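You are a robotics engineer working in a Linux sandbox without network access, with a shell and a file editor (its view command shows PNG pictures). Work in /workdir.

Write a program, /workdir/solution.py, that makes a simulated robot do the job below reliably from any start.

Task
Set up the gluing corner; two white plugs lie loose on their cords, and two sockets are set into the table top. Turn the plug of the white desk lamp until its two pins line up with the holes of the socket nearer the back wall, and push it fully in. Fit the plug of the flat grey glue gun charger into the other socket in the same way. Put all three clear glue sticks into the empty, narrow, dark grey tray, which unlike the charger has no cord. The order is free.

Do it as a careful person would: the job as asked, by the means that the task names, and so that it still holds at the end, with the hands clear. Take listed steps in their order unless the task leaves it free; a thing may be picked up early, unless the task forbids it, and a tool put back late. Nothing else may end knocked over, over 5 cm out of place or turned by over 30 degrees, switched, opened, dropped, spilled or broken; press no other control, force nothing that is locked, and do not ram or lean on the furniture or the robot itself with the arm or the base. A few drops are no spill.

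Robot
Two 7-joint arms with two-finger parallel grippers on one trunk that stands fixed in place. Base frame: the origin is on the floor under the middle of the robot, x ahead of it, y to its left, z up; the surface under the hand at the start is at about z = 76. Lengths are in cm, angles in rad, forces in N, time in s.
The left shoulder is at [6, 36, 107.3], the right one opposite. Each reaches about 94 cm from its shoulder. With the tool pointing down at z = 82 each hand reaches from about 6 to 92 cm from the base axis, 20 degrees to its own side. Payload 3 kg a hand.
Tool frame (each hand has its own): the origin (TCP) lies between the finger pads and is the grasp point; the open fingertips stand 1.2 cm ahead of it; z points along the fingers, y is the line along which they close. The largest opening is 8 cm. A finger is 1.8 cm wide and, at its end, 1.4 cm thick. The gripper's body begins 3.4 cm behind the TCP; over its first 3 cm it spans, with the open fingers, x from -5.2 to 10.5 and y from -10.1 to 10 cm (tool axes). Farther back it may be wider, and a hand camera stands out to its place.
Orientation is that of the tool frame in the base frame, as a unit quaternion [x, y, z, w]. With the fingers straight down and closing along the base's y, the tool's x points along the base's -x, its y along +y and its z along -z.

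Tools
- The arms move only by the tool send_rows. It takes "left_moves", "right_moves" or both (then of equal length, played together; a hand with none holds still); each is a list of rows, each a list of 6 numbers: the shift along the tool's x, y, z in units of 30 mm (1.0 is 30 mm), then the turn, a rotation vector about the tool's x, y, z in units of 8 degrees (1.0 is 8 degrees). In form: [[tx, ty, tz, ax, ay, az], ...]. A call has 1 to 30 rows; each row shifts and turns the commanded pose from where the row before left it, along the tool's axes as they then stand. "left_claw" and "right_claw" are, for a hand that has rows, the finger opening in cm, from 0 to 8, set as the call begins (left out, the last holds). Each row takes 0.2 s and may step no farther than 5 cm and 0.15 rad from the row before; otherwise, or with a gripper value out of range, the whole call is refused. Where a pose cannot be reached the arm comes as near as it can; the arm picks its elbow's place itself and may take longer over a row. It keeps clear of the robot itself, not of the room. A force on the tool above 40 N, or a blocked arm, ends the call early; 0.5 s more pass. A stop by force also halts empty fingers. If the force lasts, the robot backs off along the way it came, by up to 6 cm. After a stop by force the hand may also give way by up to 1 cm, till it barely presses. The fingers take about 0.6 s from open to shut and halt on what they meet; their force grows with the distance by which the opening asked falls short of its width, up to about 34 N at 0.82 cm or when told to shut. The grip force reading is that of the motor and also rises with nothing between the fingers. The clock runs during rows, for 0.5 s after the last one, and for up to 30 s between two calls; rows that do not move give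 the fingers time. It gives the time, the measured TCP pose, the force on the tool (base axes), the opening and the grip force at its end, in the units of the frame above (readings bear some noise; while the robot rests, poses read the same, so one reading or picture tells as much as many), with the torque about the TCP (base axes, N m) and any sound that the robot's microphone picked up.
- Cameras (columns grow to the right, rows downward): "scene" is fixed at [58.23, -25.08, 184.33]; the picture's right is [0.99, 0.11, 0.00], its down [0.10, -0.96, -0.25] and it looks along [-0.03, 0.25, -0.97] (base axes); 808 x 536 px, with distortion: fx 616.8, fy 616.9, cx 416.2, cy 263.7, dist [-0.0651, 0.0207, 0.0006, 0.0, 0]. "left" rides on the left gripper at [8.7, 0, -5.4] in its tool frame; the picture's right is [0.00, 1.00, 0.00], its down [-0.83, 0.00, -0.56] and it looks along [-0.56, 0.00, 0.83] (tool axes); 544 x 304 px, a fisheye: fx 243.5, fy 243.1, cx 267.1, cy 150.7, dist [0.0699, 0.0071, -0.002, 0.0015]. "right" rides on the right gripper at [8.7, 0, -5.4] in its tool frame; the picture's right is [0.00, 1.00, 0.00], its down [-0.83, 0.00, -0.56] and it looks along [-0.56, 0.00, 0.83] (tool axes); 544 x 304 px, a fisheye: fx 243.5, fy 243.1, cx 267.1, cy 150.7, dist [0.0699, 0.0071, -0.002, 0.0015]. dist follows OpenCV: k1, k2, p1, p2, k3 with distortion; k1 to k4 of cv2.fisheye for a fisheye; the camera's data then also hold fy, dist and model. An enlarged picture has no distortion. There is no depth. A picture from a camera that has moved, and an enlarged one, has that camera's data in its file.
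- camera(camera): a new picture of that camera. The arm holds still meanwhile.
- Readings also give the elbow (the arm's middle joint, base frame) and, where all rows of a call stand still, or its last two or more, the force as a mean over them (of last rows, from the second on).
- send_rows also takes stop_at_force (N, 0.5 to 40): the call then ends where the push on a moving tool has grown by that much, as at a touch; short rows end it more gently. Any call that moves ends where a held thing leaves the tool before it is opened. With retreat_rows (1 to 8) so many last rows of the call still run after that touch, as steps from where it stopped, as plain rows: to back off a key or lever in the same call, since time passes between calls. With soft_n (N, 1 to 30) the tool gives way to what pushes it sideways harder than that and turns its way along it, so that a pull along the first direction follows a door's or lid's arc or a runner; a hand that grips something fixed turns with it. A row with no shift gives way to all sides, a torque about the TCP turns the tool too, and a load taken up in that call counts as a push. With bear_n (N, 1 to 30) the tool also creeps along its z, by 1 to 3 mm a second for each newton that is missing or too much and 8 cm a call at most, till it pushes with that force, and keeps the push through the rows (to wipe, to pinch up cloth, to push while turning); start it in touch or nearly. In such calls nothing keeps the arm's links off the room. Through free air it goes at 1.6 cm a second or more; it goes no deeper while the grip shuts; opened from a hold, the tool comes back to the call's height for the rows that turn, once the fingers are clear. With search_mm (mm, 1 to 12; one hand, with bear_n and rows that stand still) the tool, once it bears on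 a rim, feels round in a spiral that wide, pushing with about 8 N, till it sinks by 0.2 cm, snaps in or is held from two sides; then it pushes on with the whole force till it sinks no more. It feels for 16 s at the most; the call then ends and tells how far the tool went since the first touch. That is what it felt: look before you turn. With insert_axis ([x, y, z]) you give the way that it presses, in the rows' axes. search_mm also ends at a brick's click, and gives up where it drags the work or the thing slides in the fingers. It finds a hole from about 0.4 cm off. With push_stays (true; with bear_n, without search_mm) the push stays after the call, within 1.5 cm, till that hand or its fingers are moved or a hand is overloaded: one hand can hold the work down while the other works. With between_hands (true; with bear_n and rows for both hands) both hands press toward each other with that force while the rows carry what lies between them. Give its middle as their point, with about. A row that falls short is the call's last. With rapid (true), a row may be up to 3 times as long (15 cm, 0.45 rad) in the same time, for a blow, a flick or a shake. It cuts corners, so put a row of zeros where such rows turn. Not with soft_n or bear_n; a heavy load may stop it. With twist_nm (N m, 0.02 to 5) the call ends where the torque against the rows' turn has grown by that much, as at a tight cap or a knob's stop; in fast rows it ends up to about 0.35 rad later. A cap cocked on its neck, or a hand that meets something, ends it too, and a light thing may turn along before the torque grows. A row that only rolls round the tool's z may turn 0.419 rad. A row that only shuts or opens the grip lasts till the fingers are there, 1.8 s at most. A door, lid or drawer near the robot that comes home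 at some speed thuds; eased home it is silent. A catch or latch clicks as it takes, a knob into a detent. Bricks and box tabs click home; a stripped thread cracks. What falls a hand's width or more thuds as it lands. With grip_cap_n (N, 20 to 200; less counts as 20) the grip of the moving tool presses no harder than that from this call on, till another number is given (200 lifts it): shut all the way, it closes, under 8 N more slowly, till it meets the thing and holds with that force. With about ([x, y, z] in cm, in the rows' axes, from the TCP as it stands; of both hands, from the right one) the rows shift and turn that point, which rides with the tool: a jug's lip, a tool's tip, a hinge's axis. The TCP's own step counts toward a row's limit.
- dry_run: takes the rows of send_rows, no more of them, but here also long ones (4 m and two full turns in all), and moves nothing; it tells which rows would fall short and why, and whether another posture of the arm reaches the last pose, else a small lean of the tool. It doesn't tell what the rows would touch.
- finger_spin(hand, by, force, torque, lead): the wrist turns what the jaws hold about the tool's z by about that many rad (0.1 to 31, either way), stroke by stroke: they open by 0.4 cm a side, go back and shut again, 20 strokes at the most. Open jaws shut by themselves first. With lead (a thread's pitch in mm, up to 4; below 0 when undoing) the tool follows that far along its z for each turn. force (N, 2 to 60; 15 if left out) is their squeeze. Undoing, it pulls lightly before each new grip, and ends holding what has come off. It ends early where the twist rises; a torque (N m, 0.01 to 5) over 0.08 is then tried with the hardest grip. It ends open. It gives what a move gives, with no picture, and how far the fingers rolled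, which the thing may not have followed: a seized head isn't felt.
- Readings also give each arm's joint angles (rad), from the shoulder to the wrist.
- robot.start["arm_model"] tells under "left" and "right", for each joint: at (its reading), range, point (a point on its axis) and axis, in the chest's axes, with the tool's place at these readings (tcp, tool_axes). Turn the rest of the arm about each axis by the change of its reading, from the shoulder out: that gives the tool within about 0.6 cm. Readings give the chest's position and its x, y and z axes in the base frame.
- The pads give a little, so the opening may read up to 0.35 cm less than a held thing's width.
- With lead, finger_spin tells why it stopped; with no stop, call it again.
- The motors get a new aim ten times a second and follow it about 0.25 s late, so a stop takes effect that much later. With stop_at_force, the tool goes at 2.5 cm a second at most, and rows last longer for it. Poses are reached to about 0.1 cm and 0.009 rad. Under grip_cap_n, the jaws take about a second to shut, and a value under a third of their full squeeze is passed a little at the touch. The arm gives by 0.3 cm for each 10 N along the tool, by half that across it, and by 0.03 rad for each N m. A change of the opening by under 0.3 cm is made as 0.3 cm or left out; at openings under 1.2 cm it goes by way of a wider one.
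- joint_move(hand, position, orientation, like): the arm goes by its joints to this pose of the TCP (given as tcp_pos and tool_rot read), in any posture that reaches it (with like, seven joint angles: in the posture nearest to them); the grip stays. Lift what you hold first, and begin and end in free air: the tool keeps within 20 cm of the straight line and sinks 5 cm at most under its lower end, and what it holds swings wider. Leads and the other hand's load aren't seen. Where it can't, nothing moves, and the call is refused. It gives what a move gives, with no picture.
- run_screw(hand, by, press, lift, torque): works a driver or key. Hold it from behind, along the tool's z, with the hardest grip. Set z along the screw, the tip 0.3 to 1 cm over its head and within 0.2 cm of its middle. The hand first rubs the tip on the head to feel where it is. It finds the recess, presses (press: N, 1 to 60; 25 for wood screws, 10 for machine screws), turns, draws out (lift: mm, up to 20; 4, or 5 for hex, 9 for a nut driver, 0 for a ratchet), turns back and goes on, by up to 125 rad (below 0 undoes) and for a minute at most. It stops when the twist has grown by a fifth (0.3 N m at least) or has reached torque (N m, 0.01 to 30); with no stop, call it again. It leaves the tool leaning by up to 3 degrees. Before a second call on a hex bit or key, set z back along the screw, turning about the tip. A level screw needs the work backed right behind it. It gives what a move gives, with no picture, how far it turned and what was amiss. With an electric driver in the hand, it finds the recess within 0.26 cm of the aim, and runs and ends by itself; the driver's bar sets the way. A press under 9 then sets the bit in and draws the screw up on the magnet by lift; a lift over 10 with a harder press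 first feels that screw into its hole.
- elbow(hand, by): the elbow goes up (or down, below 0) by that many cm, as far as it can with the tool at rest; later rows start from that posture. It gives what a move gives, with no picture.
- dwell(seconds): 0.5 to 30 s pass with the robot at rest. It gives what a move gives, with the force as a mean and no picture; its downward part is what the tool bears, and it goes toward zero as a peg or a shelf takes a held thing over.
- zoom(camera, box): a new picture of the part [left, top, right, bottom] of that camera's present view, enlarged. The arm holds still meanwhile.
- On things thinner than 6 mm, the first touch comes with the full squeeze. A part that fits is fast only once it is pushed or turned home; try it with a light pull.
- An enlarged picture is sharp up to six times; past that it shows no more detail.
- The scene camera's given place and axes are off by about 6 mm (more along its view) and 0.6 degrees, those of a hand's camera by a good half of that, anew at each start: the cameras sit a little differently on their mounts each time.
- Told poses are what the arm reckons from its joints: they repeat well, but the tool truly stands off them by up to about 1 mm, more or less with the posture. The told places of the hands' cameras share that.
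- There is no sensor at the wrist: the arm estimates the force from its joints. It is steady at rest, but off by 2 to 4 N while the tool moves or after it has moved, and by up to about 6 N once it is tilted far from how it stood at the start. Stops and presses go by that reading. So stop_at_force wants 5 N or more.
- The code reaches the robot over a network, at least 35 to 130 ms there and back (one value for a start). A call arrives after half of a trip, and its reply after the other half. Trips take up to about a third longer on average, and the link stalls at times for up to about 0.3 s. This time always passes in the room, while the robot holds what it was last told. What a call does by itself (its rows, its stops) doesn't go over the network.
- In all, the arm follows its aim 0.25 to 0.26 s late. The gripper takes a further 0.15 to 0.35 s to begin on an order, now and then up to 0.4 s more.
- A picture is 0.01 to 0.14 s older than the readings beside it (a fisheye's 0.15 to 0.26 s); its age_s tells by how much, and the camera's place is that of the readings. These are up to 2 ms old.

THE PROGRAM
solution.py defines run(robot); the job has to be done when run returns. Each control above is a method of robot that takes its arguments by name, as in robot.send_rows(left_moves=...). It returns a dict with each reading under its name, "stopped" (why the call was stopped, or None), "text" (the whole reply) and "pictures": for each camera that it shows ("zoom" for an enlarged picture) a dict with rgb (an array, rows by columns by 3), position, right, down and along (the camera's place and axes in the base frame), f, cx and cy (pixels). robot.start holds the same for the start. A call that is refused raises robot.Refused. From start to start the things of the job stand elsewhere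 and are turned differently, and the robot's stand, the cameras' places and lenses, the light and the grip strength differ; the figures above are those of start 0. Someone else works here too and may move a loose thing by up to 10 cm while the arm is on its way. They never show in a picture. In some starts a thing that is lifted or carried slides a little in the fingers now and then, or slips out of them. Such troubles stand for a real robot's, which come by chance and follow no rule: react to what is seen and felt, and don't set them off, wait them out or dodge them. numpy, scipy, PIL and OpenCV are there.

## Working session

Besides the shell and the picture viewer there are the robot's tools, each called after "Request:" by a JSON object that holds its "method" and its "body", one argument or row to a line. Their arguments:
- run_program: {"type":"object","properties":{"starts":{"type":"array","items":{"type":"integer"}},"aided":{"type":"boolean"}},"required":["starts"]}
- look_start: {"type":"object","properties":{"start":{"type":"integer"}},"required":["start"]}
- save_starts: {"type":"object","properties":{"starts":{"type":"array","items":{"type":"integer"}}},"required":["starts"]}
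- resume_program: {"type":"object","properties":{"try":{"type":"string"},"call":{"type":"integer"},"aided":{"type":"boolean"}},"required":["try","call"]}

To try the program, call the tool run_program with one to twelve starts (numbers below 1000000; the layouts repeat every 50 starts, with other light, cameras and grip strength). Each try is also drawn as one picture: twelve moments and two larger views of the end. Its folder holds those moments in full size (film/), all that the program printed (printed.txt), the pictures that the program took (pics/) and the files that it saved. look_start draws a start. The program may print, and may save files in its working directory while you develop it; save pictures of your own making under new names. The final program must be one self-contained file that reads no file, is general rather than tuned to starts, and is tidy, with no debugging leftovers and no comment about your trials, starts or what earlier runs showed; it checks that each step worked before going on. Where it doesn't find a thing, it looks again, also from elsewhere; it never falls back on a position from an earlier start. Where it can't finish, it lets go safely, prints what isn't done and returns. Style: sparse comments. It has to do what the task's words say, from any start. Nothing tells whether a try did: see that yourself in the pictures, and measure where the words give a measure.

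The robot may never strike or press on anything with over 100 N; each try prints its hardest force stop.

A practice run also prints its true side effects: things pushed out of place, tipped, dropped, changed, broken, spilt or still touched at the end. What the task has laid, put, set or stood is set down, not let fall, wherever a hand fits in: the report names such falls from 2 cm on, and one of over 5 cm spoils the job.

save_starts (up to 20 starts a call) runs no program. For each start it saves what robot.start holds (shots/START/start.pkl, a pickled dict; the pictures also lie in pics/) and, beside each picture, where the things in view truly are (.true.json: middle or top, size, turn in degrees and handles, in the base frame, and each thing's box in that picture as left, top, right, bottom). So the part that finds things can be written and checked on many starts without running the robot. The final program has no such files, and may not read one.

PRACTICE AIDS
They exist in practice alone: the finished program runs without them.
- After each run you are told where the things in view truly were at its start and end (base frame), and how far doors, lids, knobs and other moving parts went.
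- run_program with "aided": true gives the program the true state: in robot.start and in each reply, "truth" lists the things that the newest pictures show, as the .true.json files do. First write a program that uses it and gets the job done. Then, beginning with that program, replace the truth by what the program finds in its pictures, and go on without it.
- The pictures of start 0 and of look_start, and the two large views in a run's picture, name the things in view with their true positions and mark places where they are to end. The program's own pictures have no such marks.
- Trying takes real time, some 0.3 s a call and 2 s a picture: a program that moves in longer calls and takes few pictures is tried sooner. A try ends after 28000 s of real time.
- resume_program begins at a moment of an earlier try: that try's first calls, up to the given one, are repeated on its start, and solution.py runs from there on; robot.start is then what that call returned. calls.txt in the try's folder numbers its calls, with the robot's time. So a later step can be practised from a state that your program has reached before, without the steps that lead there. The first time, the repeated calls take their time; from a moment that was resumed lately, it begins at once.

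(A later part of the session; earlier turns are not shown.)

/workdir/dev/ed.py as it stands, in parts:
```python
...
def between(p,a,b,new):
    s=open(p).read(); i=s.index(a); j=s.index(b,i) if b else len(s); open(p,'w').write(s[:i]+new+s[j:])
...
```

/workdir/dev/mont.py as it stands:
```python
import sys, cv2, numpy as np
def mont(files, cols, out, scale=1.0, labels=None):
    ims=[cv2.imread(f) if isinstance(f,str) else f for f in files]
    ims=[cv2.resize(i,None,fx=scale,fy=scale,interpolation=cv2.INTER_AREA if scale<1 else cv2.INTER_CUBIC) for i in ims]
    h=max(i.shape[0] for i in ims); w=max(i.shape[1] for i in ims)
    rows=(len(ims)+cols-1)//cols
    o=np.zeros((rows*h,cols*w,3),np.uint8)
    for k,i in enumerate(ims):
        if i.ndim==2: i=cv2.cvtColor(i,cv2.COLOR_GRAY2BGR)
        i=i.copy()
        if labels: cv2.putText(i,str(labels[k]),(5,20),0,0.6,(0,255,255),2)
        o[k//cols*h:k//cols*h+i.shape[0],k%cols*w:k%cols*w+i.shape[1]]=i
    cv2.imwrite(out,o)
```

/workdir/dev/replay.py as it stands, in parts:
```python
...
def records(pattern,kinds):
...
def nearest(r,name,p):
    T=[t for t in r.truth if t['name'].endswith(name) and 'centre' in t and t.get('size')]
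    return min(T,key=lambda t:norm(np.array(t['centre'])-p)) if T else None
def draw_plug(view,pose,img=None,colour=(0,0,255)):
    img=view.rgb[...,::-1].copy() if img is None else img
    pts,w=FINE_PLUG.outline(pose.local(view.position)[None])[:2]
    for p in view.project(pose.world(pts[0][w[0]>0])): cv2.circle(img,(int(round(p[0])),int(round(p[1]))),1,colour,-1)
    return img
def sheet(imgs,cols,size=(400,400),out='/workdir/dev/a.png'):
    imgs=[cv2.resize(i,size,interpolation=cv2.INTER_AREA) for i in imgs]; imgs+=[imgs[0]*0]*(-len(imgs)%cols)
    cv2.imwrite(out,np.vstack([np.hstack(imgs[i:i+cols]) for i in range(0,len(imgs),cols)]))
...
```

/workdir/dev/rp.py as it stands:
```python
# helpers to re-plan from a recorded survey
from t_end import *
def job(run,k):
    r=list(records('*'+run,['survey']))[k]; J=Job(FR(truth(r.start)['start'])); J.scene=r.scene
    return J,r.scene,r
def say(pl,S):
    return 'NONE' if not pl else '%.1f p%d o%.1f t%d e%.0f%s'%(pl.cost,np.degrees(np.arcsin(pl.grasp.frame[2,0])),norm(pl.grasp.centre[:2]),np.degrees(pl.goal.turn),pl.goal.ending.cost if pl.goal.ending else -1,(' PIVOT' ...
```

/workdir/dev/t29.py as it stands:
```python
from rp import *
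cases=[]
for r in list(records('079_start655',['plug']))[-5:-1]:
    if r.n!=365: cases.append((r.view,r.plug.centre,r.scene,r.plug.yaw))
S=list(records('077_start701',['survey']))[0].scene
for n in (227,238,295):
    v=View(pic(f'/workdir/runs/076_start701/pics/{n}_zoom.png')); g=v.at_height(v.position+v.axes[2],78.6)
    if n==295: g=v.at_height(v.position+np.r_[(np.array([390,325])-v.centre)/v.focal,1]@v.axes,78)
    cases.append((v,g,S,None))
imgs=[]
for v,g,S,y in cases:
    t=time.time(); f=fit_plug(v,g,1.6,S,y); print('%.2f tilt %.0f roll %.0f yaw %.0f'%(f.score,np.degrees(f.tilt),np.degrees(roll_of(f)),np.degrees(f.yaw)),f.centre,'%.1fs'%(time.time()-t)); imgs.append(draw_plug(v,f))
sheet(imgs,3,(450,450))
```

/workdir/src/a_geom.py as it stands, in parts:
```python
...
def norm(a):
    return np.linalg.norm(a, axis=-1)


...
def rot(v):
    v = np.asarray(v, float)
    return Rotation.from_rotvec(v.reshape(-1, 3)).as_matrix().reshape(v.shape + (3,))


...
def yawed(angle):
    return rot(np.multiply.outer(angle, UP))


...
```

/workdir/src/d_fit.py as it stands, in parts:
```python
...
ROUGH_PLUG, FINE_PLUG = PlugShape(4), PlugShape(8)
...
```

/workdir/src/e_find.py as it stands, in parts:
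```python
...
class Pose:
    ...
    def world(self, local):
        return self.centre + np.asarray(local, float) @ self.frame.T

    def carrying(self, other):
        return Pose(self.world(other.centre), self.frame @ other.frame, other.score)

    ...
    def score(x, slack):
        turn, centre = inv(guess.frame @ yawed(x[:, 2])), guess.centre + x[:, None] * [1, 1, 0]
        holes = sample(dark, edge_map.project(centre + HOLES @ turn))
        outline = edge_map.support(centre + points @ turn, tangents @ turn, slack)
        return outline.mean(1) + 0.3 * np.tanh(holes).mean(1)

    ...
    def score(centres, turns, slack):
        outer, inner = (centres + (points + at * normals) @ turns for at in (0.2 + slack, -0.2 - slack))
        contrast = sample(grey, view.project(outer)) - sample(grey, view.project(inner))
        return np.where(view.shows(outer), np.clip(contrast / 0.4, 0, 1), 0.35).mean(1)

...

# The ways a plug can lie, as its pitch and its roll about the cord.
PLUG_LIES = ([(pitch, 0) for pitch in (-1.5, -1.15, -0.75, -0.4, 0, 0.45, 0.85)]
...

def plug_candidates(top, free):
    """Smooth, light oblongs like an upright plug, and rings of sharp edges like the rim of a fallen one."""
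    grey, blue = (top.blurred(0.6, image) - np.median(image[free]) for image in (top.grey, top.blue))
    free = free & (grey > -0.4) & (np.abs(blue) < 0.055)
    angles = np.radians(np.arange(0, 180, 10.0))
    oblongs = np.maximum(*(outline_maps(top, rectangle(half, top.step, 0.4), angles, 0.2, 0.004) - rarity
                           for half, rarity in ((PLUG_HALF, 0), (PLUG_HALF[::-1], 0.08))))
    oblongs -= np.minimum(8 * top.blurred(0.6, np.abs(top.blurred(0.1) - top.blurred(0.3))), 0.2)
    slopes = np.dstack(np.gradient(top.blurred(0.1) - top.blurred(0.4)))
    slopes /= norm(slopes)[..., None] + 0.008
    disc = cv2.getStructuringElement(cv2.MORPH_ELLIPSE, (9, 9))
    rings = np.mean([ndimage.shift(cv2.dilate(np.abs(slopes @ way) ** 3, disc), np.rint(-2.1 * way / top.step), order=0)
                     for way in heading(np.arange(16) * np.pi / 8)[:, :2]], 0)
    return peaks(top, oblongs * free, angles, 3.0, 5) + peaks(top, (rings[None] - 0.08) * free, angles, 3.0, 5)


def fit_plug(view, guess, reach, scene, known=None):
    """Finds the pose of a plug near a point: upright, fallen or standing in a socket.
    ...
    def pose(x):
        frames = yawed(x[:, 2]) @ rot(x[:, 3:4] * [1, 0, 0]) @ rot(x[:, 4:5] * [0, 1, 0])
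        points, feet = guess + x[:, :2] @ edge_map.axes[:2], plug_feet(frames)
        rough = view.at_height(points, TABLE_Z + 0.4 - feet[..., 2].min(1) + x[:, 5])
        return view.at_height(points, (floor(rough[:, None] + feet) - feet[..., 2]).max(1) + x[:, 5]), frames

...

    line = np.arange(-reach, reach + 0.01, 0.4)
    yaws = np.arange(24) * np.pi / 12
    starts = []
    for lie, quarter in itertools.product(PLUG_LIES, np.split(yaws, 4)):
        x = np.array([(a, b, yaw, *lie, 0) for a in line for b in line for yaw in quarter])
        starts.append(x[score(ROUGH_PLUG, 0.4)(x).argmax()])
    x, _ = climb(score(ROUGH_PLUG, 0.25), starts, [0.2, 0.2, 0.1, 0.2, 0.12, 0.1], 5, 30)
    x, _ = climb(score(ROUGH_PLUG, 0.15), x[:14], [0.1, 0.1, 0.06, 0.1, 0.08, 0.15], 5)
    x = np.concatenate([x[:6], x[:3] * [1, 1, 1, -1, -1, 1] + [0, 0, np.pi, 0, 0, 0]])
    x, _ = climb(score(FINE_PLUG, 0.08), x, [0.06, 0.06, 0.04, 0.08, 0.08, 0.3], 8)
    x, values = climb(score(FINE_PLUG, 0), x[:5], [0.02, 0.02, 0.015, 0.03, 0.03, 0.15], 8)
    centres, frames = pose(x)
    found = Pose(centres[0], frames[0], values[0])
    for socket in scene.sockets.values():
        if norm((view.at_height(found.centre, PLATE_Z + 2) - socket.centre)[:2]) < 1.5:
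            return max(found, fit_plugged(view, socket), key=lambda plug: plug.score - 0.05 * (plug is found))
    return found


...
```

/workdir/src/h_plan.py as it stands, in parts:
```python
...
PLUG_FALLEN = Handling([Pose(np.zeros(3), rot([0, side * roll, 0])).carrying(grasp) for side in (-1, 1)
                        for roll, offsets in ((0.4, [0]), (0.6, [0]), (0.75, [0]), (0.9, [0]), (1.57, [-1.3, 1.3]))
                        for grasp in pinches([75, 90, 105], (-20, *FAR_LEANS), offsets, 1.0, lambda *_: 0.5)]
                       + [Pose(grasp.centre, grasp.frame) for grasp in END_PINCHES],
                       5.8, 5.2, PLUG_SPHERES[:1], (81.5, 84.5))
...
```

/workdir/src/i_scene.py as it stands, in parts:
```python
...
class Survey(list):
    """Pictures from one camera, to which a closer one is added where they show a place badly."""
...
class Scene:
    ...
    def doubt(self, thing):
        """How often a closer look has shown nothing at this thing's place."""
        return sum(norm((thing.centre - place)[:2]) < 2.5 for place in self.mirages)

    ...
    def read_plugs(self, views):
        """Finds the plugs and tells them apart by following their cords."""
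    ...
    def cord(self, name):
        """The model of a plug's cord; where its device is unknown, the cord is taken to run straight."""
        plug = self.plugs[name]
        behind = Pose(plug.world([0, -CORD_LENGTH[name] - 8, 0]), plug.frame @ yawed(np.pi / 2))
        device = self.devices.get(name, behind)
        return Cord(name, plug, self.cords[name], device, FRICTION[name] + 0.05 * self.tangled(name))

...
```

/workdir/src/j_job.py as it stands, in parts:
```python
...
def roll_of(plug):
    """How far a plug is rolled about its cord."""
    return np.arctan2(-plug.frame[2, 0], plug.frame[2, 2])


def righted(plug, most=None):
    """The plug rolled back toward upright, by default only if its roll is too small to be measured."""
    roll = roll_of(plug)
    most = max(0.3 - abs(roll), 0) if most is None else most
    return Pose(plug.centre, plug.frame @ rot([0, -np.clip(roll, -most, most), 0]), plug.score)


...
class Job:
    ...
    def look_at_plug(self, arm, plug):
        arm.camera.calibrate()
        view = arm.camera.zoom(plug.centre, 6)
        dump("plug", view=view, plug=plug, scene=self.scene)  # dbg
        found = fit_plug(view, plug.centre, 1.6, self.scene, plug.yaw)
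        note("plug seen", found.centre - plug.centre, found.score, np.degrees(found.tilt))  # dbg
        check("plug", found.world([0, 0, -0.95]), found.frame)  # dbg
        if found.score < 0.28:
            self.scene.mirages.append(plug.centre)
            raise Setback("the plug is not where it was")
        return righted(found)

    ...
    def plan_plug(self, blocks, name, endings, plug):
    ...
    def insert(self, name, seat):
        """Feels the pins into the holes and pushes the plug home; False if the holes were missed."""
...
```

View /workdir/dev/a.png

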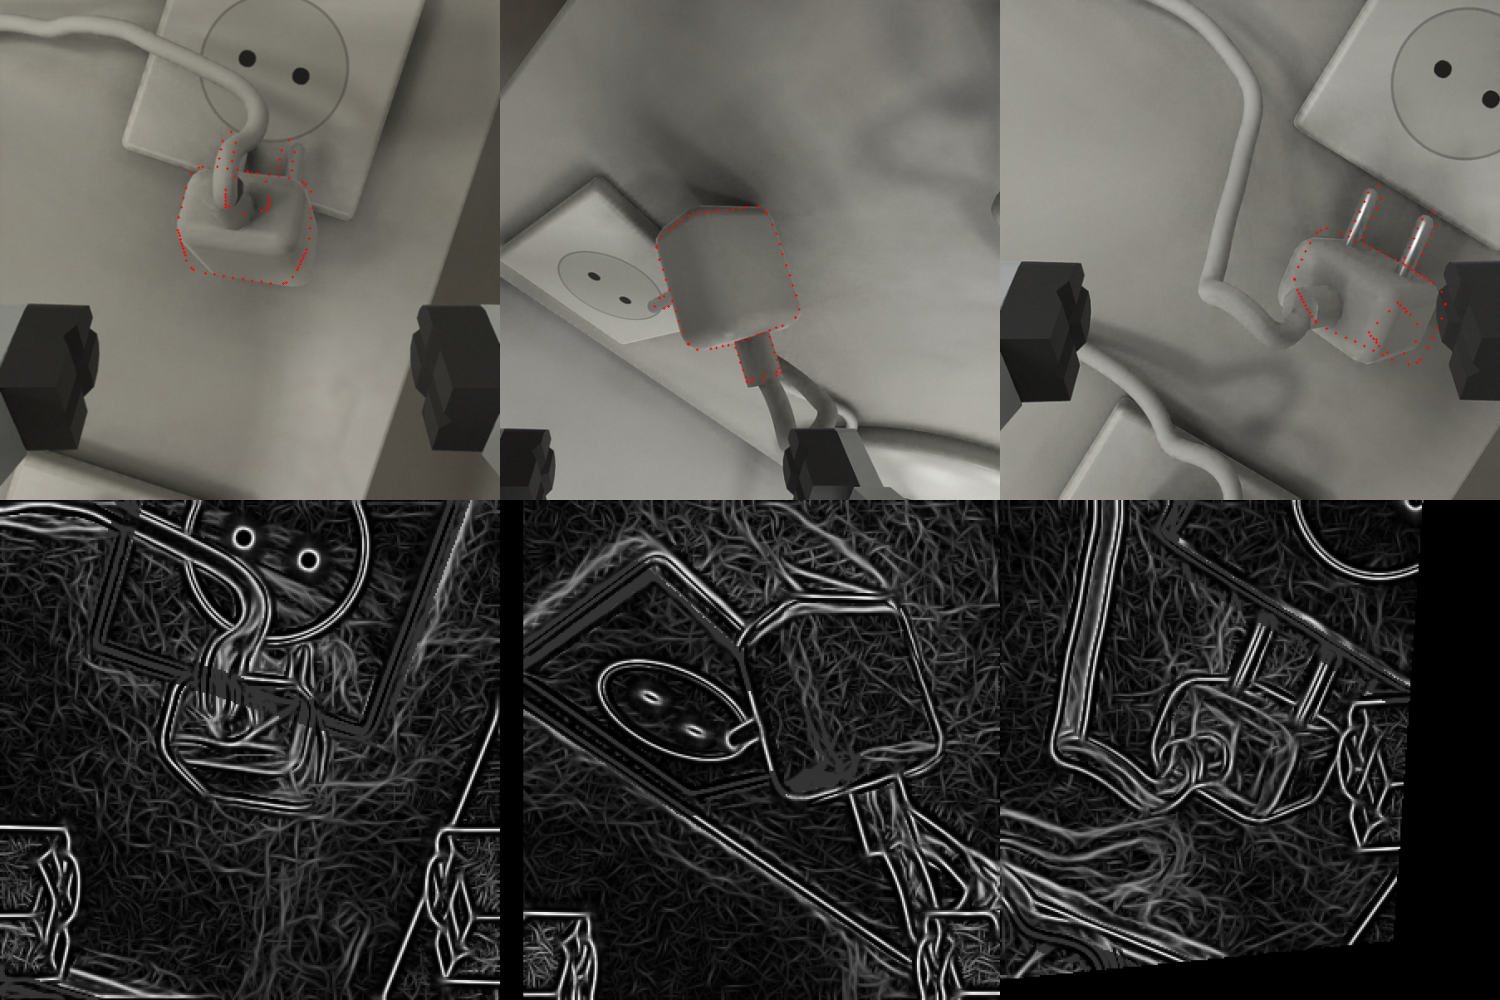

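```bash
cd /workdir; cat src/h_plan.py
```

```text
# ---------------------------------------------------------------- planning

BLOCKED = 50.0
HOVER = 7.0
TRANSIT_Z = TABLE_Z + 17
DIRECT = np.array([np.nan, np.nan, 0, 0, 0])


class Block:
    """An upright box, its upright edges rounded, that the arms keep clear of."""

    def __init__(self, pose, low, high, rounding=0.0):
        self.pose = Pose(pose.world(np.add(low, high) / 2), pose.frame)
        self.half, self.rounding = np.subtract(high, low) / 2, rounding

    def distance(self, points):
        x, y, z = np.moveaxis(np.abs(self.pose.local(points)) - self.half, -1, 0)
        x, y = x + self.rounding, y + self.rounding
        flat = np.hypot(np.maximum(x, 0), np.maximum(y, 0)) + np.minimum(np.maximum(x, y), 0) - self.rounding
        return np.hypot(np.maximum(flat, 0), np.maximum(z, 0)) + np.minimum(np.maximum(flat, z), 0)


def clearance(blocks, centres, radii):
    """The least gap between each set of spheres and the table or a block."""
    gaps = centres[..., 2] - TABLE_Z
    for block in blocks:
        gaps = np.minimum(gaps, block.distance(centres))
    return gaps - radii


def hand_cost(blocks, centres, frames, gap, load=None):
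    """Grows as the hand comes near something, and is huge where it would touch."""
    balls, radii, body = hand_spheres(gap)
    if load is not None:
        balls = np.concatenate([np.broadcast_to(balls, (len(load), *balls.shape)), load[..., :3]], 1)
        radii = np.concatenate([radii, load[0, :, 3]])
    gaps = clearance(blocks, balls @ inv(frames) + centres[:, None], radii)
    return crowding(gaps[:, :body].min(1), 1.5) + crowding(gaps[:, body:].min(1), 0.4)


def crowding(gap, wanted):
    return 2 * np.maximum(1 - gap / wanted, 0) ** 2 + (gap < 0) * (BLOCKED - 20 * gap)


def play(chain, joints, paths, blocks, gap, load=None):
    """Runs paths through the arm model; returns their costs and the postures they end in."""
    effort, risk, miss = np.zeros((3, len(paths)))
    for leg, (a, b) in enumerate(zip(paths.swapaxes(0, 1)[:-1], paths.swapaxes(0, 1)[1:])):
        for point in np.linspace(a, b, step_count(a, b, 4.0, 0.22) + 1)[1:]:
            frames, before = waypoint_frame(point), joints
            joints, error = chain.track(joints, point[:, :3], frames)
            effort += np.abs(joints - before) @ [1, 1, 1, 1, 0.6, 0.6, 0.4]
            miss = np.maximum(miss, error)
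            if leg:
                cost = hand_cost(blocks, point[:, :3], frames, gap, load if leg < paths.shape[1] - 2 else None)
                risk = np.maximum(risk, cost + crowding(clearance(blocks, *chain.links(joints)).min(1), 2.5))
    limit = np.minimum(joints - chain.low, chain.high - joints).min(1)
    return 0.1 * effort + risk + 6 * np.maximum(0.25 - limit, 0) + (miss > 0.4) * (BLOCKED + miss), joints


def both_ways(turn):
    turn = wrap(turn)
    return turn, turn - 2 * np.pi * np.where(turn < 0, -1, 1)


def wrist_change(chain, starts, ends):
    """Roughly how far the last joint turns between two waypoints."""
    swing = bearing(ends[..., :3] - chain.shoulder) - bearing(starts[..., :3] - chain.shoulder)
    return wrap(swing) - (ends[..., 5] - starts[..., 5])


def routes(chain, joints, starts, goals, heights, blocks, gap, load=None, vias=DIRECT):
    """The best way from each start to its goal: up, across and down. Returns costs, postures, paths.

    An empty hand may turn either way round; a loaded one turns as its goal says. A via holds a place to pass,
    how far the turn there is ahead of half the whole turn, and extra heights at the start and there."""
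    options, extra = [], []
    turns = goals[:, 5] - starts[:, 5]
    turns = both_ways(turns) if load is None else [turns]
    for turn, (rank, height), inward in itertools.product(turns, enumerate(heights), (0, 1)):
        end = goals.copy()
        end[:, 5] = starts[:, 5] + turn
        up, over = starts.copy(), end.copy()
        up[:, 2] = np.maximum(starts[:, 2], height + vias[..., 3])
        over[:, 2] = np.maximum(end[:, 2], height)
        via = (up + over) / 2
        if inward:
            out = via[:, :2] - chain.shoulder[:2]
            reach = np.clip(norm(out) - 6, 45, 62 if load is None else 90)
            via[:, :2] = chain.shoulder[:2] + unit(out) * reach[:, None]
            via[:, 5] = over[:, 5] if load is None else via[:, 5]
        via[:, :2] = np.where(np.isnan(vias[..., :2]), via[:, :2], vias[..., :2])
        via[:, 2] = np.maximum(via[:, 2], height + vias[..., 4])
        via[:, 5] += vias[..., 2]
        options.append(np.stack([starts, up, via, over, end], 1))
        extra.append(np.full(len(starts), 0.3 * rank + 0.3 * inward))
    paths, costs = np.concatenate(options), np.concatenate(extra)
    owner = np.tile(np.arange(len(starts)), len(options))
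    ends = joints[owner]
    likely = chain.overturn(ends[:, 6] + wrist_change(chain, paths[:, 0], paths[:, -1])) < 1.0
    costs[~likely] = np.inf
    if likely.any():
        played, ends[likely] = play(chain, ends[likely], paths[likely], blocks, gap,
                                    None if load is None else load[owner[likely]])
        costs[likely] += played
    best = costs.reshape(len(options), -1).argmin(0) * len(starts) + np.arange(len(starts))
    return costs[best], ends[best], paths[best]


class Goal(Pose):
    """A place for a thing and the turn that leads there.

    A plug's goal belongs to an ending and, if the plug is pivoted there, has the way the tool's x must face."""

    def __init__(self, pose, cost, turn, ending=None, facing=(0, 0, 0), via=DIRECT):
        super().__init__(pose.centre, pose.frame)
        self.cost, self.turn, self.ending, self.facing = cost, turn, ending, np.array(facing, float)
        self.via = ending.via if ending else via


def goals_at(thing, pose, cost=0.0):
    turns = both_ways(pose.yaw - thing.yaw)
    return [Goal(pose, cost + 0.1 * turn ** 2, turn) for turn in turns]


def gathered(things, *names):
    return [np.array([getattr(thing, name) for thing in things], float) for name in names]


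class Handling:
    """How a kind of thing is held: grasps in its own frame, finger openings, covering spheres, carrying heights."""

    def __init__(self, grasps, opening, release, spheres, lifts):
        self.grasps, self.opening, self.release = grasps, opening, release
        self.spheres, self.lifts = np.array(spheres, float), lifts

    def load(self, centres, frames):
        """The covering spheres in the tool frames of these grasps."""
        balls = (self.spheres[:, :3] - centres[:, None]) @ frames
        return np.concatenate([balls, np.broadcast_to(self.spheres[:, 3:], (*balls.shape[:2], 1))], -1)


def tip_depth(pitch):
    """How far the fingertips reach below the TCP when the tool leans."""
    return 1.2 * np.cos(pitch) + 0.9 * abs(np.sin(pitch))


def pinches(axes, pitches, offsets, offset_cost, height):
    """Grasps along level axes of a thing, the TCP's height given by lean and offset; their score is a cost."""
    return [Pose(heading(axis) * offset + UP * height(pitch, offset), tool_frame(axis + flip, pitch),
                 1.5 * pitch ** 2 + offset_cost * abs(offset) ** 3)
            for axis in np.radians(axes) for flip in (0, np.pi) for pitch in np.radians(pitches) for offset in offsets]


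FAR_LEANS = (0, 20, 32, 42, 52)
PLUG_SPHERES = [(0, 0, 0, 2.3), (0, 0, -2.2, 0.9), (0, -2.8, 0.15, 0.5)]
END_PINCHES = [Pose(0.15 * UP - 1.8 * grasp.frame[:, 2], grasp.frame, 12.0)
               for grasp in pinches([0], np.r_[-85:-20:10, 25:90:10], [0], 0.0, lambda *_: 0.0)]
PLUG = Handling(pinches([90], (-30, -20, -10, 0, 10, 18, 25, 32, 39, 45, 51), (-1.5, -1.1, -0.6, 0, 0.6, 1.1, 1.5),
                        1.5, lambda pitch, offset: 0.7 - 0.25 * abs(offset)) + END_PINCHES,
                5.8, 4.8, PLUG_SPHERES, (82.5, 85.5))
PLUG_CORNERS = Handling(pinches([32, 45, 57, 90, 123, 135, 148], FAR_LEANS, (-1.0, 0, 1.0), 1.0, lambda *_: 0.4)
                        + [grasp for grasp in pinches([-15, 0, 15, 75, 90, 105], FAR_LEANS[2:], (-2.6, -2.1, 2.1, 2.6),
                                                      0.3, lambda *_: 0.5) if dot(grasp.centre, grasp.frame[:, 2]) < 0]
                        + [Pose(-back * grasp.frame[:, 2], grasp.frame, 1 + back ** 2) for back in (0.6, 1.4, 2.1)
                           for grasp in pinches([72, 90, 108], (62, 72, 82, 92, 102), [0], 0.0, lambda *_: 0.0)],
                        6.6, 6.6, PLUG_SPHERES, (80.5, 83.5))
PLUG_FALLEN = Handling([Pose(np.zeros(3), rot([0, side * roll, 0])).carrying(grasp) for side in (-1, 1)
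                        for roll, offsets in ((0.4, [0]), (0.6, [0]), (0.75, [0]), (0.9, [0]), (1.57, [-1.3, 1.3]))
                        for grasp in pinches([75, 90, 105], (-20, *FAR_LEANS), offsets, 1.0, lambda *_: 0.5)]
                       + [Pose(grasp.centre, grasp.frame) for grasp in END_PINCHES],
                       5.8, 5.2, PLUG_SPHERES[:1], (81.5, 84.5))
CORD = Handling(pinches([-30, 0, 30], FAR_LEANS, [0], 0.0, lambda *_: 0.0), 3.6, 3.0, [(0, 0, 0, 0.3)], (78.5, 80.0))
STICK = Handling(pinches([0], (-15, 0, 15, 30, 42), (-3.5, -2, 0, 2, 3.5), 0.06,
                         lambda pitch, offset: tip_depth(pitch) - 0.22),
                 2.6, 1.2, [(x, 0, 0, 0.4) for x in (-4.7, -2.3, 2.3, 4.7)], (81.3, 85.0, 92.0))
STICK_NARROW, STICK_ASKEW = (Handling(STICK.grasps, opening, STICK.release, STICK.spheres, STICK.lifts)
                             for opening in (1.5, 5.0))
LEANS, MOST_LEAN = np.radians(np.arange(-24, 49, 3.0)), np.radians(53)


def stretch_cost(spare):
    cost = 2 * np.maximum(1 - spare / 4, 0) ** 2 + 6 * np.maximum(1 - spare / 0.9, 0) ** 2
    return np.where(spare > -0.2, cost, np.inf)


def standing_cost(arm, blocks, centres, frames, gap):
    costs = stretch_cost(arm.chain.spare_reach(centres, frames))
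    costs[frames[:, 2, 2] > -np.cos(MOST_LEAN)] = np.inf
    near = costs < BLOCKED
    if near.any():
        costs[near] += hand_cost(blocks, centres[near], frames[near], gap)
    return costs


def lean_costs(arm, blocks, points, facing):
    """The tool's frames for all leans, facing one way, and the cost of each at each of some close points."""
    frames = tool_frame(np.full(len(LEANS), bearing(facing)), LEANS)
    room = hand_cost(blocks, np.tile(points.mean(0), (len(LEANS), 1)), frames, PLUG.release)
    return frames, 1.5 * LEANS ** 2 + room + stretch_cost(arm.chain.spare_reach(points[:, None], frames))


def placings(arm, blocks, handling, grasps, starts, goals):
    """For each grasp, held at its start, and each goal: the cost of being there and the tool's waypoint."""
    centres, frames, costs, turns, facings = gathered(goals, "centre", "frame", "cost", "turn", "facing")
    grasp_centres, grasp_frames = gathered(grasps, "centre", "frame")
    centres, frames = centres + turned(frames, grasp_centres[:, None]), frames @ grasp_frames[:, None]
    places = waypoint(centres, frames)
    places[..., 5] = starts[:, 5:] + turns + wrap(places[..., 5] - starts[:, 5:] - turns)
    wrist = arm.joints[6] + wrist_change(arm.chain, arm.point, starts)
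    middle = (arm.chain.low[6] + arm.chain.high[6]) / 2
    wrist = (middle + wrap(wrist - middle))[:, None] + wrist_change(arm.chain, starts[:, None], places)
    facing = dot(frames[..., 0], facings) >= 0.5 * norm(facings)
    costs = np.where(facing & (arm.chain.overturn(wrist) < 0.7), costs, np.inf)
    for k, goal in enumerate(goals):
        if goal.facing.any():
            costs[:, k] += lean_costs(arm, blocks, goal.ending.seat.world(grasp_centres), goal.facing)[1].min(1)
    open_ = costs < BLOCKED
    costs[open_] += standing_cost(arm, blocks, centres[open_] + 0.4 * UP, frames[open_], handling.release)
    return costs, places


def pairings(arm, blocks, handling, thing, goals, skew=0.0, container=()):
    """The grasps that can be taken, with their waypoints, and their costs and waypoints at each goal."""
    centres, frames, costs = gathered(handling.grasps, "centre", "frame", "score")
    centres, frames = thing.world(centres), yawed(skew) @ thing.frame @ frames
    costs += standing_cost(arm, [*blocks, *container], centres, frames, handling.opening)
    costs += 0.2 * max(-arm.side * thing.centre[1] - 0.2 * thing.centre[0], 0)
    open_ = np.flatnonzero(costs < BLOCKED)
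    if not len(open_):
        return [], np.zeros((0, 6)), np.zeros((0, len(goals))), None
    grasps, picks = [handling.grasps[k] for k in open_], waypoint(centres[open_], frames[open_])
    there, places = placings(arm, blocks, handling, grasps, picks, goals)
    return grasps, picks, costs[open_, None] + there, places


Plan = collections.namedtuple("Plan", "cost arm handling grasp skew goal")


def plan_move(arms, blocks, handling, thing, goals, skews=(0.0,), limit=BLOCKED, container=()):
    """The best plan for moving a thing, or None.

    Fingers that close at a skew turn the thing square. The container's blocks count only at the grasp."""
    best = Plan(limit, None, None, None, None, None)
    for skew, arm in itertools.product(skews, arms):
        grasps, picks, costs, places = pairings(arm, blocks, handling, thing, goals, skew, container)
        costs = costs + 20 * skew ** 2 + (skew != 0)
        order = np.argsort(costs, axis=None)
        for first in range(0, min(240, len(order)), 40):
            g, k = np.unravel_index(order[first:first + 40], costs.shape)
            hopeful = costs[g, k] + 0.5 < best.cost
            if not hopeful.any():
                break
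            g, k = g[hopeful], k[hopeful]
            used, which = np.unique(g, return_inverse=True)
            coming, joints, _ = plan_travel(arm, blocks, picks[used], handling.opening)
            total = costs[g, k] + coming[which]
            open_ = total < best.cost
            if not open_.any():
                continue
            g, k = g[open_], k[open_]
            load = handling.load(*gathered([grasps[i] for i in g], "centre", "frame"))
            total = total[open_] + routes(arm.chain, joints[which[open_]], picks[g], places[g, k], handling.lifts,
                                          blocks, handling.release, load, gathered(goals, "via")[0][k])[0]
            i = total.argmin()
            if total[i] < best.cost:
                best = Plan(total[i], arm, handling, grasps[g[i]], skew, goals[k[i]])
    return best if best.arm else None


def plan_carry(arm, blocks, handling, grasp, goals):
    """The best goal for a thing that is held, and the path of the tool there."""
    (costs,), (ends,) = placings(arm, blocks, handling, [grasp], arm.point[None], goals)
    k = np.argsort(costs)[:32]
    k = k[costs[k] < BLOCKED]
    if not len(k):
        return None, None
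    load = np.repeat(handling.load(grasp.centre[None], grasp.frame[None]), len(k), 0)
    ways, _, paths = routes(arm.chain, np.tile(arm.joints, (len(k), 1)), np.tile(arm.point, (len(k), 1)),
                            ends[k], handling.lifts, blocks, handling.release, load, gathered(goals, "via")[0][k])
    best = (costs[k] + ways).argmin()
    if costs[k[best]] + ways[best] > 20: dump("carry", joints=arm.joints, name=arm.name, tool=arm.pose, path=paths[best], load=load[0], blocks=[(b.pose, b.half, b.rounding) for b in blocks])  # dbg
    note("carry cost", costs[k[best]], ways[best], "turn", np.degrees(paths[best, -1, 5] - paths[best, 0, 5]))  # dbg
    return (goals[k[best]], paths[best]) if costs[k[best]] + ways[best] < BLOCKED else (None, None)


def raise_elbow(arm, blocks, target):
    """Raises the elbow if the arm then gets to a nearby pose about as freely."""
    path = [arm.point, arm.point, near_turn(waypoint(target.centre, target.frame), arm.point)]
    postures = np.array([arm.joints, arm.chain.elbow_raised(arm.joints)])
    (kept, raised), _ = play(arm.chain, postures, np.array([path, path]), blocks, arm.gap)
    note("elbow", postures, kept, raised)  # dbg
    if raised < kept + 0.7:
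        arm.rig.call("elbow", hand=arm.name, by=20)


def plan_press(arm, blocks, top):
    """The tool's pose with its shut fingertips on a plug's top, and the place of their lowest edge in its frame."""
    azimuths, leans, insets = (part.ravel() for part in np.meshgrid(
        np.arange(24) * np.pi / 12, np.radians(np.arange(-18, 49, 6)), (0, 0.5, 1.0, 1.4)))
    frames, tips = tool_frame(azimuths, leans), np.stack([-0.8 * np.sign(leans), 0 * leans, 0 * leans + 1.2], -1)
    centres = top + insets[:, None] * unit((arm.chain.shoulder - top) * [1, 1, 0]) - turned(frames, tips)
    costs = leans ** 2 + 4 * insets + standing_cost(arm, blocks, centres - 0.5 * UP, frames, 0.0)
    k = np.argsort(costs)[:60]
    costs = costs[k] + plan_travel(arm, blocks, waypoint(centres[k], frames[k]), 0.0)[0]
    best = k[costs.argmin()]
    return (Pose(centres[best], frames[best]), tips[best]) if costs.min() < BLOCKED else (None, None)


def plan_travel(arm, blocks, targets, gap):
    """Costs, end postures and paths of the empty hand going to each of these waypoints."""
    near = norm((targets[:, :3] - arm.pose.centre)[:, :2]).min() < 6
    heights = (TABLE_Z + 9, TRANSIT_Z) if near else (TRANSIT_Z, TRANSIT_Z + 9)
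    return routes(arm.chain, np.tile(arm.joints, (len(targets), 1)), np.tile(arm.point, (len(targets), 1)),
                  targets, heights, blocks, gap)
```

```bash
cd /workdir; cat > /tmp/e1.py <<'EOF'
import sys; sys.path.insert(0,'dev'); from ed import *
between(E,'# The ways a plug can lie','def plug_candidates','''# The ways a plug can lie, as turns about its x and about its cord.
PLUG_LIES = ([(pitch, 0) for pitch in (-1.5, -1.15, -0.75, -0.4, 0, 0.45, 0.85)] + [(0, np.pi)]
             + [(pitch, side * roll) for pitch, rolls in ((0, (0.55, 1.05, 1.57)), (-0.6, (0.7, 1.3)), (-1.1, (0.5, 1)))
                for roll in rolls for side in (-1, 1)])


''')
sub(E,'''yawed(x[:, 2]) @ rot(x[:, 3:4] * [1, 0, 0]) @ rot(x[:, 4:5] * [0, 1, 0])''','''yawed(x[:, 2]) @ rot(x[:, 3:] * [1, 1, 0])''')
EOF
python3 /tmp/e1.py; grep -n -A6 "The ways a plug" src/e_find.py; cd dev; python3 t29.py
```

```text
218:# The ways a plug can lie, as turns about its x and about its cord.
219-PLUG_LIES = ([(pitch, 0) for pitch in (-1.5, -1.15, -0.75, -0.4, 0, 0.45, 0.85)] + [(0, np.pi)]
220-             + [(pitch, side * roll) for pitch, rolls in ((0, (0.55, 1.05, 1.57)), (-0.6, (0.7, 1.3)), (-1.1, (0.5, 1)))
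221-                for roll in rolls for side in (-1, 1)])
222-
223-
224-def plug_candidates(top, free):
0.39 tilt 62 roll 31 yaw -226 [ 89.11 -17.12  78.75] 2.1s
0.30 tilt 62 roll 29 yaw -227 [ 89.02 -17.11  78.59] 2.0s
0.32 tilt 61 roll 30 yaw -226 [ 89.03 -17.06  78.75] 2.0s
0.22 tilt 53 roll -51 yaw 74 [ 88.73 -30.99  78.72] 2.1s
0.24 tilt 44 roll 1 yaw -211 [ 88.98 -30.87  78.24] 2.2s
0.34 tilt 91 roll 91 yaw -213 [ 88.89 -31.01  78.19] 2.1s
```

View /workdir/dev/a.png

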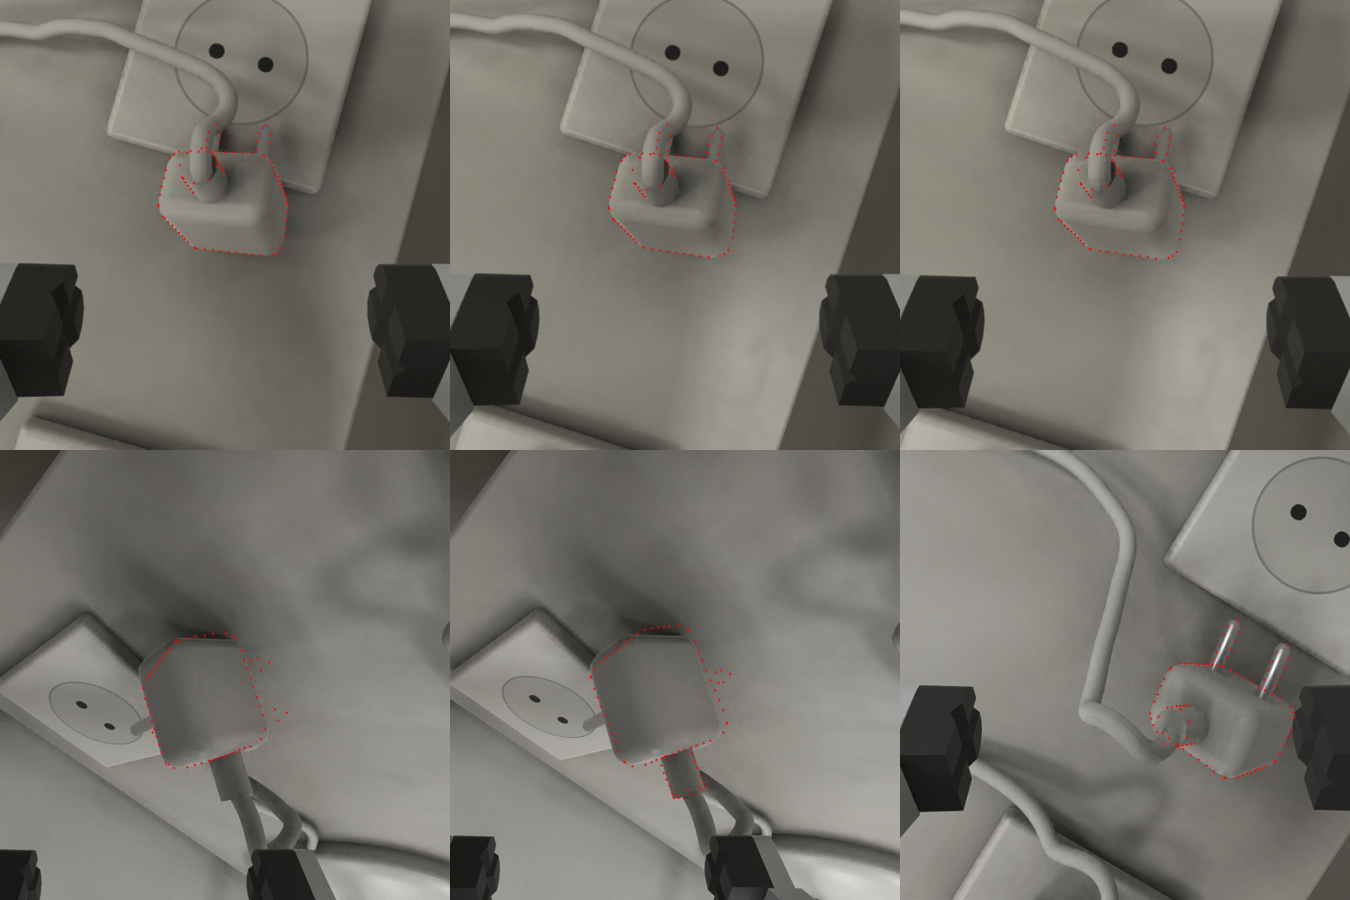

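```bash
cd /workdir/dev; cat data.py | head -30; cat > t31.py <<'EOF'
from replay import *
import multiprocessing as mp
OLD={}
exec('\n'.join(open(f).read() for f in sorted(glob.glob('/workdir/dev/src_bak_079/*.py'))),OLD)
def one(run):
    out=[]
    for r in records(run,['plug']):
        row=[run,r.n]
        for fp in (OLD['fit_plug'],fit_plug):
            f=fp(r.view,r.plug.centre,1.6,r.scene,r.plug.yaw); c=f.world([0,0,-0.95]); t=nearest(r,'plug',c)
            if not t: break
            row.append((f.score,norm((c-t['centre'])[:2]),c[2]-t['centre'][2],np.degrees(f.tilt),t.get('tilt_deg',t.get('tilt',0))))
        else: out.append(row)
    return out
if __name__=='__main__':
    runs=[os.path.basename(r) for p in sys.argv[1:] for r in sorted(glob.glob('/workdir/runs/'+p))]
    R=sum(mp.Pool(2).map(one,runs,1),[])
    A=np.array([r[2] for r in R]);B=np.array([r[3] for r in R])
    for X in A,B: print(len(X),'score',np.percentile(X[:,0],[5,50]),'xy',np.percentile(X[:,1],[50,90,97]),'z',np.percentile(abs(X[:,2]),[50,90,97]),'tilt',np.percentile(abs(X[:,3]-X[:,4]),[50,90,97]))
    for r in R:
        if abs(r[2][1]-r[3][1])>0.25 or abs(r[2][3]-r[3][3])>12 or abs(r[2][2]-r[3][2])>0.5: print(r[:2],np.array(r[2]),np.array(r[3]))
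EOF
export OMP_NUM_THREADS=1; time python3 t31.py '07[3-9]*'
```

```text
import sys,glob,json,os; sys.path.insert(0,'/workdir/dev')
from lib import load,frame
from mont import mont
def src(*names):
    return ''.join(open(f).read() for f in sorted(glob.glob('/workdir/src/*.py')) if not names or os.path.basename(f)[0] in names)
import cv2, numpy as np
def pic(f):
    d=json.load(open(f[:-4]+'.json')); d['rgb']=cv2.imread(f)[...,::-1].copy(); return d
def runpics(run):
    return [(os.path.basename(f)[:-4],pic(f)) for f in sorted(glob.glob(run+'/pics/*.png'))]
def truth(layout):
    d,T=load(layout%50); o,u,v=frame(T)
    g=lambda n:[t for t in T if t['name']==n and 'centre' in t]
    return dict(o=np.r_[o,76],ang=np.arctan2(u[1],u[0]),lamp=g('craft lamp plug')[0],chg=g('glue gun charger plug')[0],charger=(g('glue gun charger') or [None])[0],tray=(g('glue stick tray') or [None])[0],sticks=g('hot glue stick'),start=d)
def u8(x,lo,hi): return np.clip((x-lo)/(hi-lo)*255,0,255).astype(np.uint8)
134 score [0.3  0.46] xy [0.13 0.3  0.73] z [0.12 0.34 0.66] tilt [ 1.35  8.24 29.73]
134 score [0.32 0.46] xy [0.13 0.3  0.69] z [0.1  0.31 0.55] tilt [ 1.16  5.05 21.44]
['075_start668', 143] [ 0.41  0.84  0.02 20.72 48.  ] [ 0.42  0.38 -0.18 45.71 48.  ]
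['075_start668', 168] [ 0.36  0.56 -0.27 34.07 48.  ] [ 0.38  0.11  0.02 42.61 48.  ]
['075_start668', 191] [ 0.46  0.22 -0.72 18.33 48.  ] [ 0.51  0.08  0.01 47.15 48.  ]
['075_start682', 67] [0.49 0.1  0.14 2.28 2.  ] [0.51 0.57 0.37 3.84 2.  ]
['075_start682', 289] [ 0.4   0.44 -0.5  75.61 73.  ] [ 0.43  0.69 -0.76 69.17 73.  ]
['075_start693', 18] [0.39 0.17 0.13 4.38 0.  ] [ 0.38  0.61  0.   26.2   0.  ]
['079_start655', 331] [ 0.24  0.17 -0.44 25.68 62.  ] [ 0.39  0.06  0.   61.68 62.  ]
['079_start655', 351] [ 0.21  0.5  -0.81 58.41 62.  ] [ 0.3   0.16 -0.16 61.8  62.  ]
['079_start655', 379] [ 0.23  0.22 -0.23 21.13 62.  ] [ 0.32  0.16 -0.01 61.39 62.  ]
['079_start655', 394] [ 0.19  3.6   0.66 42.11 62.  ] [ 0.18  3.18  1.06 12.48 62.  ]
real	3m52.645s
user	7m26.275s
sys	0m4.753s
```

```bash
cd /workdir; cat > /tmp/e1.py <<'EOF'
import sys; sys.path.insert(0,'dev'); from ed import *
sub(E,'x[:14], [0.1, 0.1, 0.06','x[:22], [0.1, 0.1, 0.06')
sub(E,'np.concatenate([x[:6], x[:3] * [1, 1, 1, -1','np.concatenate([x[:9], x[:3] * [1, 1, 1, -1')
sub(E,'score(FINE_PLUG, 0), x[:5], [0.02, 0.02, 0.015','score(FINE_PLUG, 0), x[:7], [0.02, 0.02, 0.015')
EOF
python3 /tmp/e1.py; cd dev; cat > t32.py <<'EOF'
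from replay import *
imgs=[]
for run,n in (('075_start682',67),('075_start693',18),('079_start655',394),('075_start682',289)):
    for r in records(run,['plug']):
        if r.n==n:
            f=fit_plug(r.view,r.plug.centre,1.6,r.scene,r.plug.yaw); c=f.world([0,0,-0.95]); t=nearest(r,'plug',c)
            print(f.score,c-t['centre'],np.degrees(f.tilt)); imgs.append(draw_plug(r.view,f))
sheet(imgs,4,(390,390))
EOF
python3 t32.py
```

```text
0.5153640629003172 [-0.5  -0.28  0.37] 3.7286627839135407
0.3988179906164549 [ 0.03 -0.27 -0.2 ] 6.409367245994089
0.1835690358017257 [1.46 2.81 0.99] 12.301563791022888
0.4248125732103615 [ 0.48  0.51 -0.79] 69.28624231920122
```

View /workdir/dev/a.png

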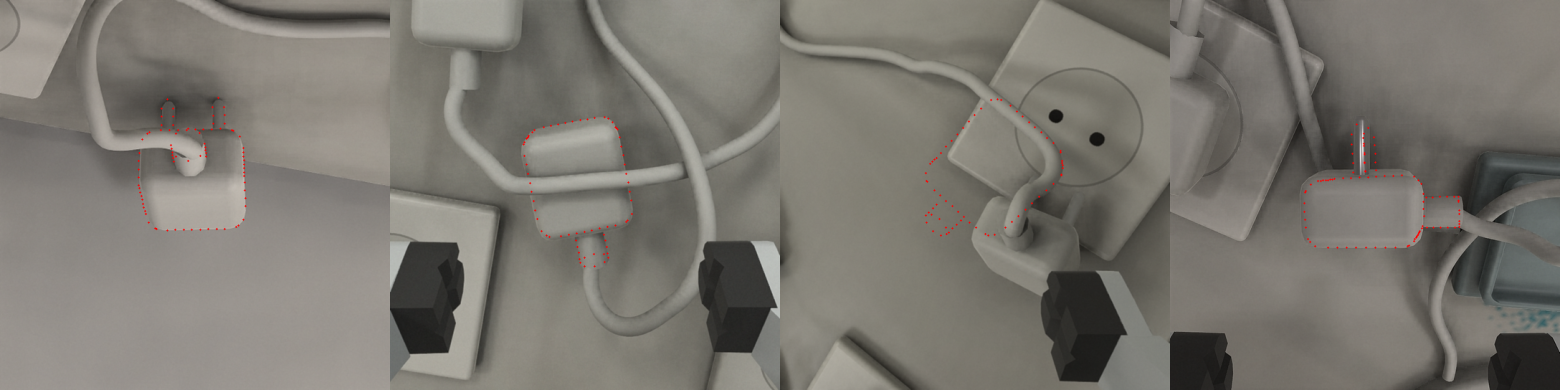

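```bash
cd /workdir/dev; cat > t33.py <<'EOF'
from replay import *
import multiprocessing as mp
def one(run):
    out=[]; rs=list(records(run,['survey']))
    for k,r in enumerate(rs):
        if k not in (0,2,4,7) or len(r.scene.homes)==2: continue
        S=r.scene; old=dict(S.plugs); S.plugs=dict(S.homes) if k==0 else dict(S.plugs)
        for n in S.homes: S.plugs[n]=S.homes[n]
        t=time.time(); S.read_plugs(Survey(None,r.views)); dt=time.time()-t
        for n,tn in (('lamp','lamp plug'),('charger','charger plug')):
            T=nearest(r,tn,np.zeros(3))
            if not T or n in S.homes: continue
            e=lambda P:(9,0,0,0) if n not in P else (norm((P[n].world([0,0,-.95])-T['centre'])[:2]),np.degrees(P[n].tilt),T.get('tilt_deg',T.get('tilt',0)),P[n].score)
            out.append((run,k,n,e(old),e(S.plugs),dt))
    return out
if __name__=='__main__':
    runs=[os.path.basename(r) for p in sys.argv[1:] for r in sorted(glob.glob('/workdir/runs/'+p))]
    R=sum(mp.Pool(2).map(one,runs,1),[])
    for i in 3,4:
        X=np.array([r[i] for r in R]); print(len(X),'xy',np.percentile(X[:,0],[50,90,97]),'tilt',np.percentile(abs(X[:,1]-X[:,2]),[50,90,97]))
    print('time',np.mean([r[5] for r in R]))
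    for r in R:
        if abs(r[3][0]-r[4][0])>0.5 or abs(r[3][1]-r[4][1])>15: print(r[:3],np.array(r[3]),np.array(r[4]))
EOF
export OMP_NUM_THREADS=1; time timeout 560 python3 t33.py '075*' '079*'
```

```text
63 xy [0.18 0.4  0.61] tilt [ 2.    4.94 12.26]
63 xy [0.19 0.4  0.61] tilt [ 2.23  5.09 12.34]
time 14.473405436863976
real	5m25.214s
user	10m15.416s
sys	0m6.567s
```

```bash
cd /workdir; cat > /tmp/e1.py <<'EOF'
import sys; sys.path.insert(0,'dev'); from ed import *
sub(J,'if found.score < 0.28:','if found.score < max(0.28 - 0.035 * self.scene.doubt(plug), 0.21):')
EOF
python3 /tmp/e1.py; cd dev; cat > t34.py <<'EOF'
exec(open('t29.py').read().split('imgs=[]')[0])
n=len(list(records('079_start655',['survey'])))
for k,run,idx in ((0,'079_start655',n-5),(5,'077_start701',0)):
    v,g,S,y=cases[k]; f=fit_plug(v,g,1.6,S,y)
    J,S,r=job(run,idx)
    if k==0: S.read_plugs(Survey(None,r.views)); p=S.plugs['lamp']; print('overhead',p.centre,np.degrees([p.tilt,roll_of(p),p.yaw]),p.score)
    S.plugs['lamp']=f; name='lamp'
    blocks,endings=S.blocks('lamp plug'),S.endings(name,J.rig.arms[0].chain.shoulder)
    t=time.time(); pl=J.plan_plug(blocks,name,endings,righted(f)); print(say(pl,S),time.time()-t)
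    if pl: T=f.carrying(pl.grasp); print(T.frame, pl.handling is PLUG_FALLEN, np.degrees([pl.goal.tilt,roll_of(pl.goal)]), pl.goal.carrying(pl.grasp).frame)
EOF
python3 t34.py
```

```text
overhead [ 88.99 -17.15  79.08] [  13.87    5.93 -248.76] 0.6336505132208473
18.7 p-10 o0.6 t-41 e0 PIVOT skew -11 0.31469106674194336
[[ 0.54  0.28  0.79]
 [ 0.4  -0.92  0.05]
 [ 0.74  0.29 -0.61]] False [28.65 -0.  ] [[ 0.95  0.05  0.32]
 [ 0.05 -1.    0.02]
 [ 0.32 -0.   -0.95]]
26.6 p-9 o1.4 t-90 e-1 FETCH [-10.   0.] 1.7004780769348145
[[-0.41 -0.89  0.19]
 [-0.91  0.39 -0.11]
 [ 0.03 -0.22 -0.98]] True [54.7  21.77] [[-0.83 -0.54  0.14]
 [-0.41  0.76  0.5 ]
 [-0.38  0.36 -0.86]]
```

```bash
cd /workdir; for f in runs/07[0-9]_*/printed.txt runs/06[5-9]_*/printed.txt; do grep -a -E " end .*False|came out|pressed " $f | awk -v f=$(basename $(dirname $f)) '/ end /{printf "%s%s: %s", (n++?"\n":""), f, $0; p=1; next} p{printf "  || %s", $0; p=0} END{if(n)print ""}'; done | cut -c1-170 | tail -50
```

```text
(no output)
```

```bash
cd /workdir; ls runs/079_start655 | head; cat dev/sl.sh dev/sum.sh dev/lg.sh; grep -n "0.035 \* self.scene.doubt" src/j_job.py
```

```text
calls.txt
dump.pkl
film
film.png
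keys.json
log.txt
pics
printed.txt
solution.py
#!/bin/bash
# sl.sh RUN : short log
f=$(ls -d /workdir/runs/$1*| head -1)/log.txt
grep "STEP\|SETBACK\|\] plan\|\] tug\|\] pinch\|TRUTH craft\|stopped\|leant\|\] pivoted\|\] pressed\|\] end \|plug seen${2:+\|$2}" $f | grep -v "stopped.*touch\|stopped.*stop_at" | sed 's/      TRUTH craft lamp plug/ T/; s/      TRUTH glue gun charger plug/ Tc/; s/stopped: stopped in//; s/(right hand): the force on the tool//; s/ [0-9]*s\]/]/; s/plan right/plan/' | cut -c1-120
#!/bin/bash
# sum.sh BATCH: steps and setbacks of each run
for d in /workdir/runs/$1*; do echo "== $(basename $d): $(grep "STEP\|SETBACK\|\] pivot \|passed its limit\|left the tool\|press lean\|searched" $d/log.txt | sed 's/^\[\([0-9]*\) [0-9]*s\] */\1:/; s/STEP //; s/SETBACK /!/; s/stopped:.*limit at \([0-9]*\) N.*/\1N/; s/stopped:.*left the tool.*/SLIP/; s/pivot tilt.*/pivot/; s/press lean.*/press/' | tr '\n' ' ')"; grep -h "Not done\|Giving\|Error" $d/printed.txt; done
#!/bin/bash
# lg.sh RUN a b
awk -v a=$2 -v b=$3 '{n=substr($1,2)+0} n>=a&&n<=b' $(ls -d /workdir/runs/$1*|head -1)/log.txt | grep -v "gap\|TRUTH socket\|elbow\|carry cost\|as was asked\|travel" | sed 's/ [0-9]*s\]/]/; s/      TRUTH craft lamp plug/ T/; s/      TRUTH glue gun charger plug/ Tc/' | cut -c1-120
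211:        if found.score < max(0.28 - 0.035 * self.scene.doubt(plug), 0.21):
```

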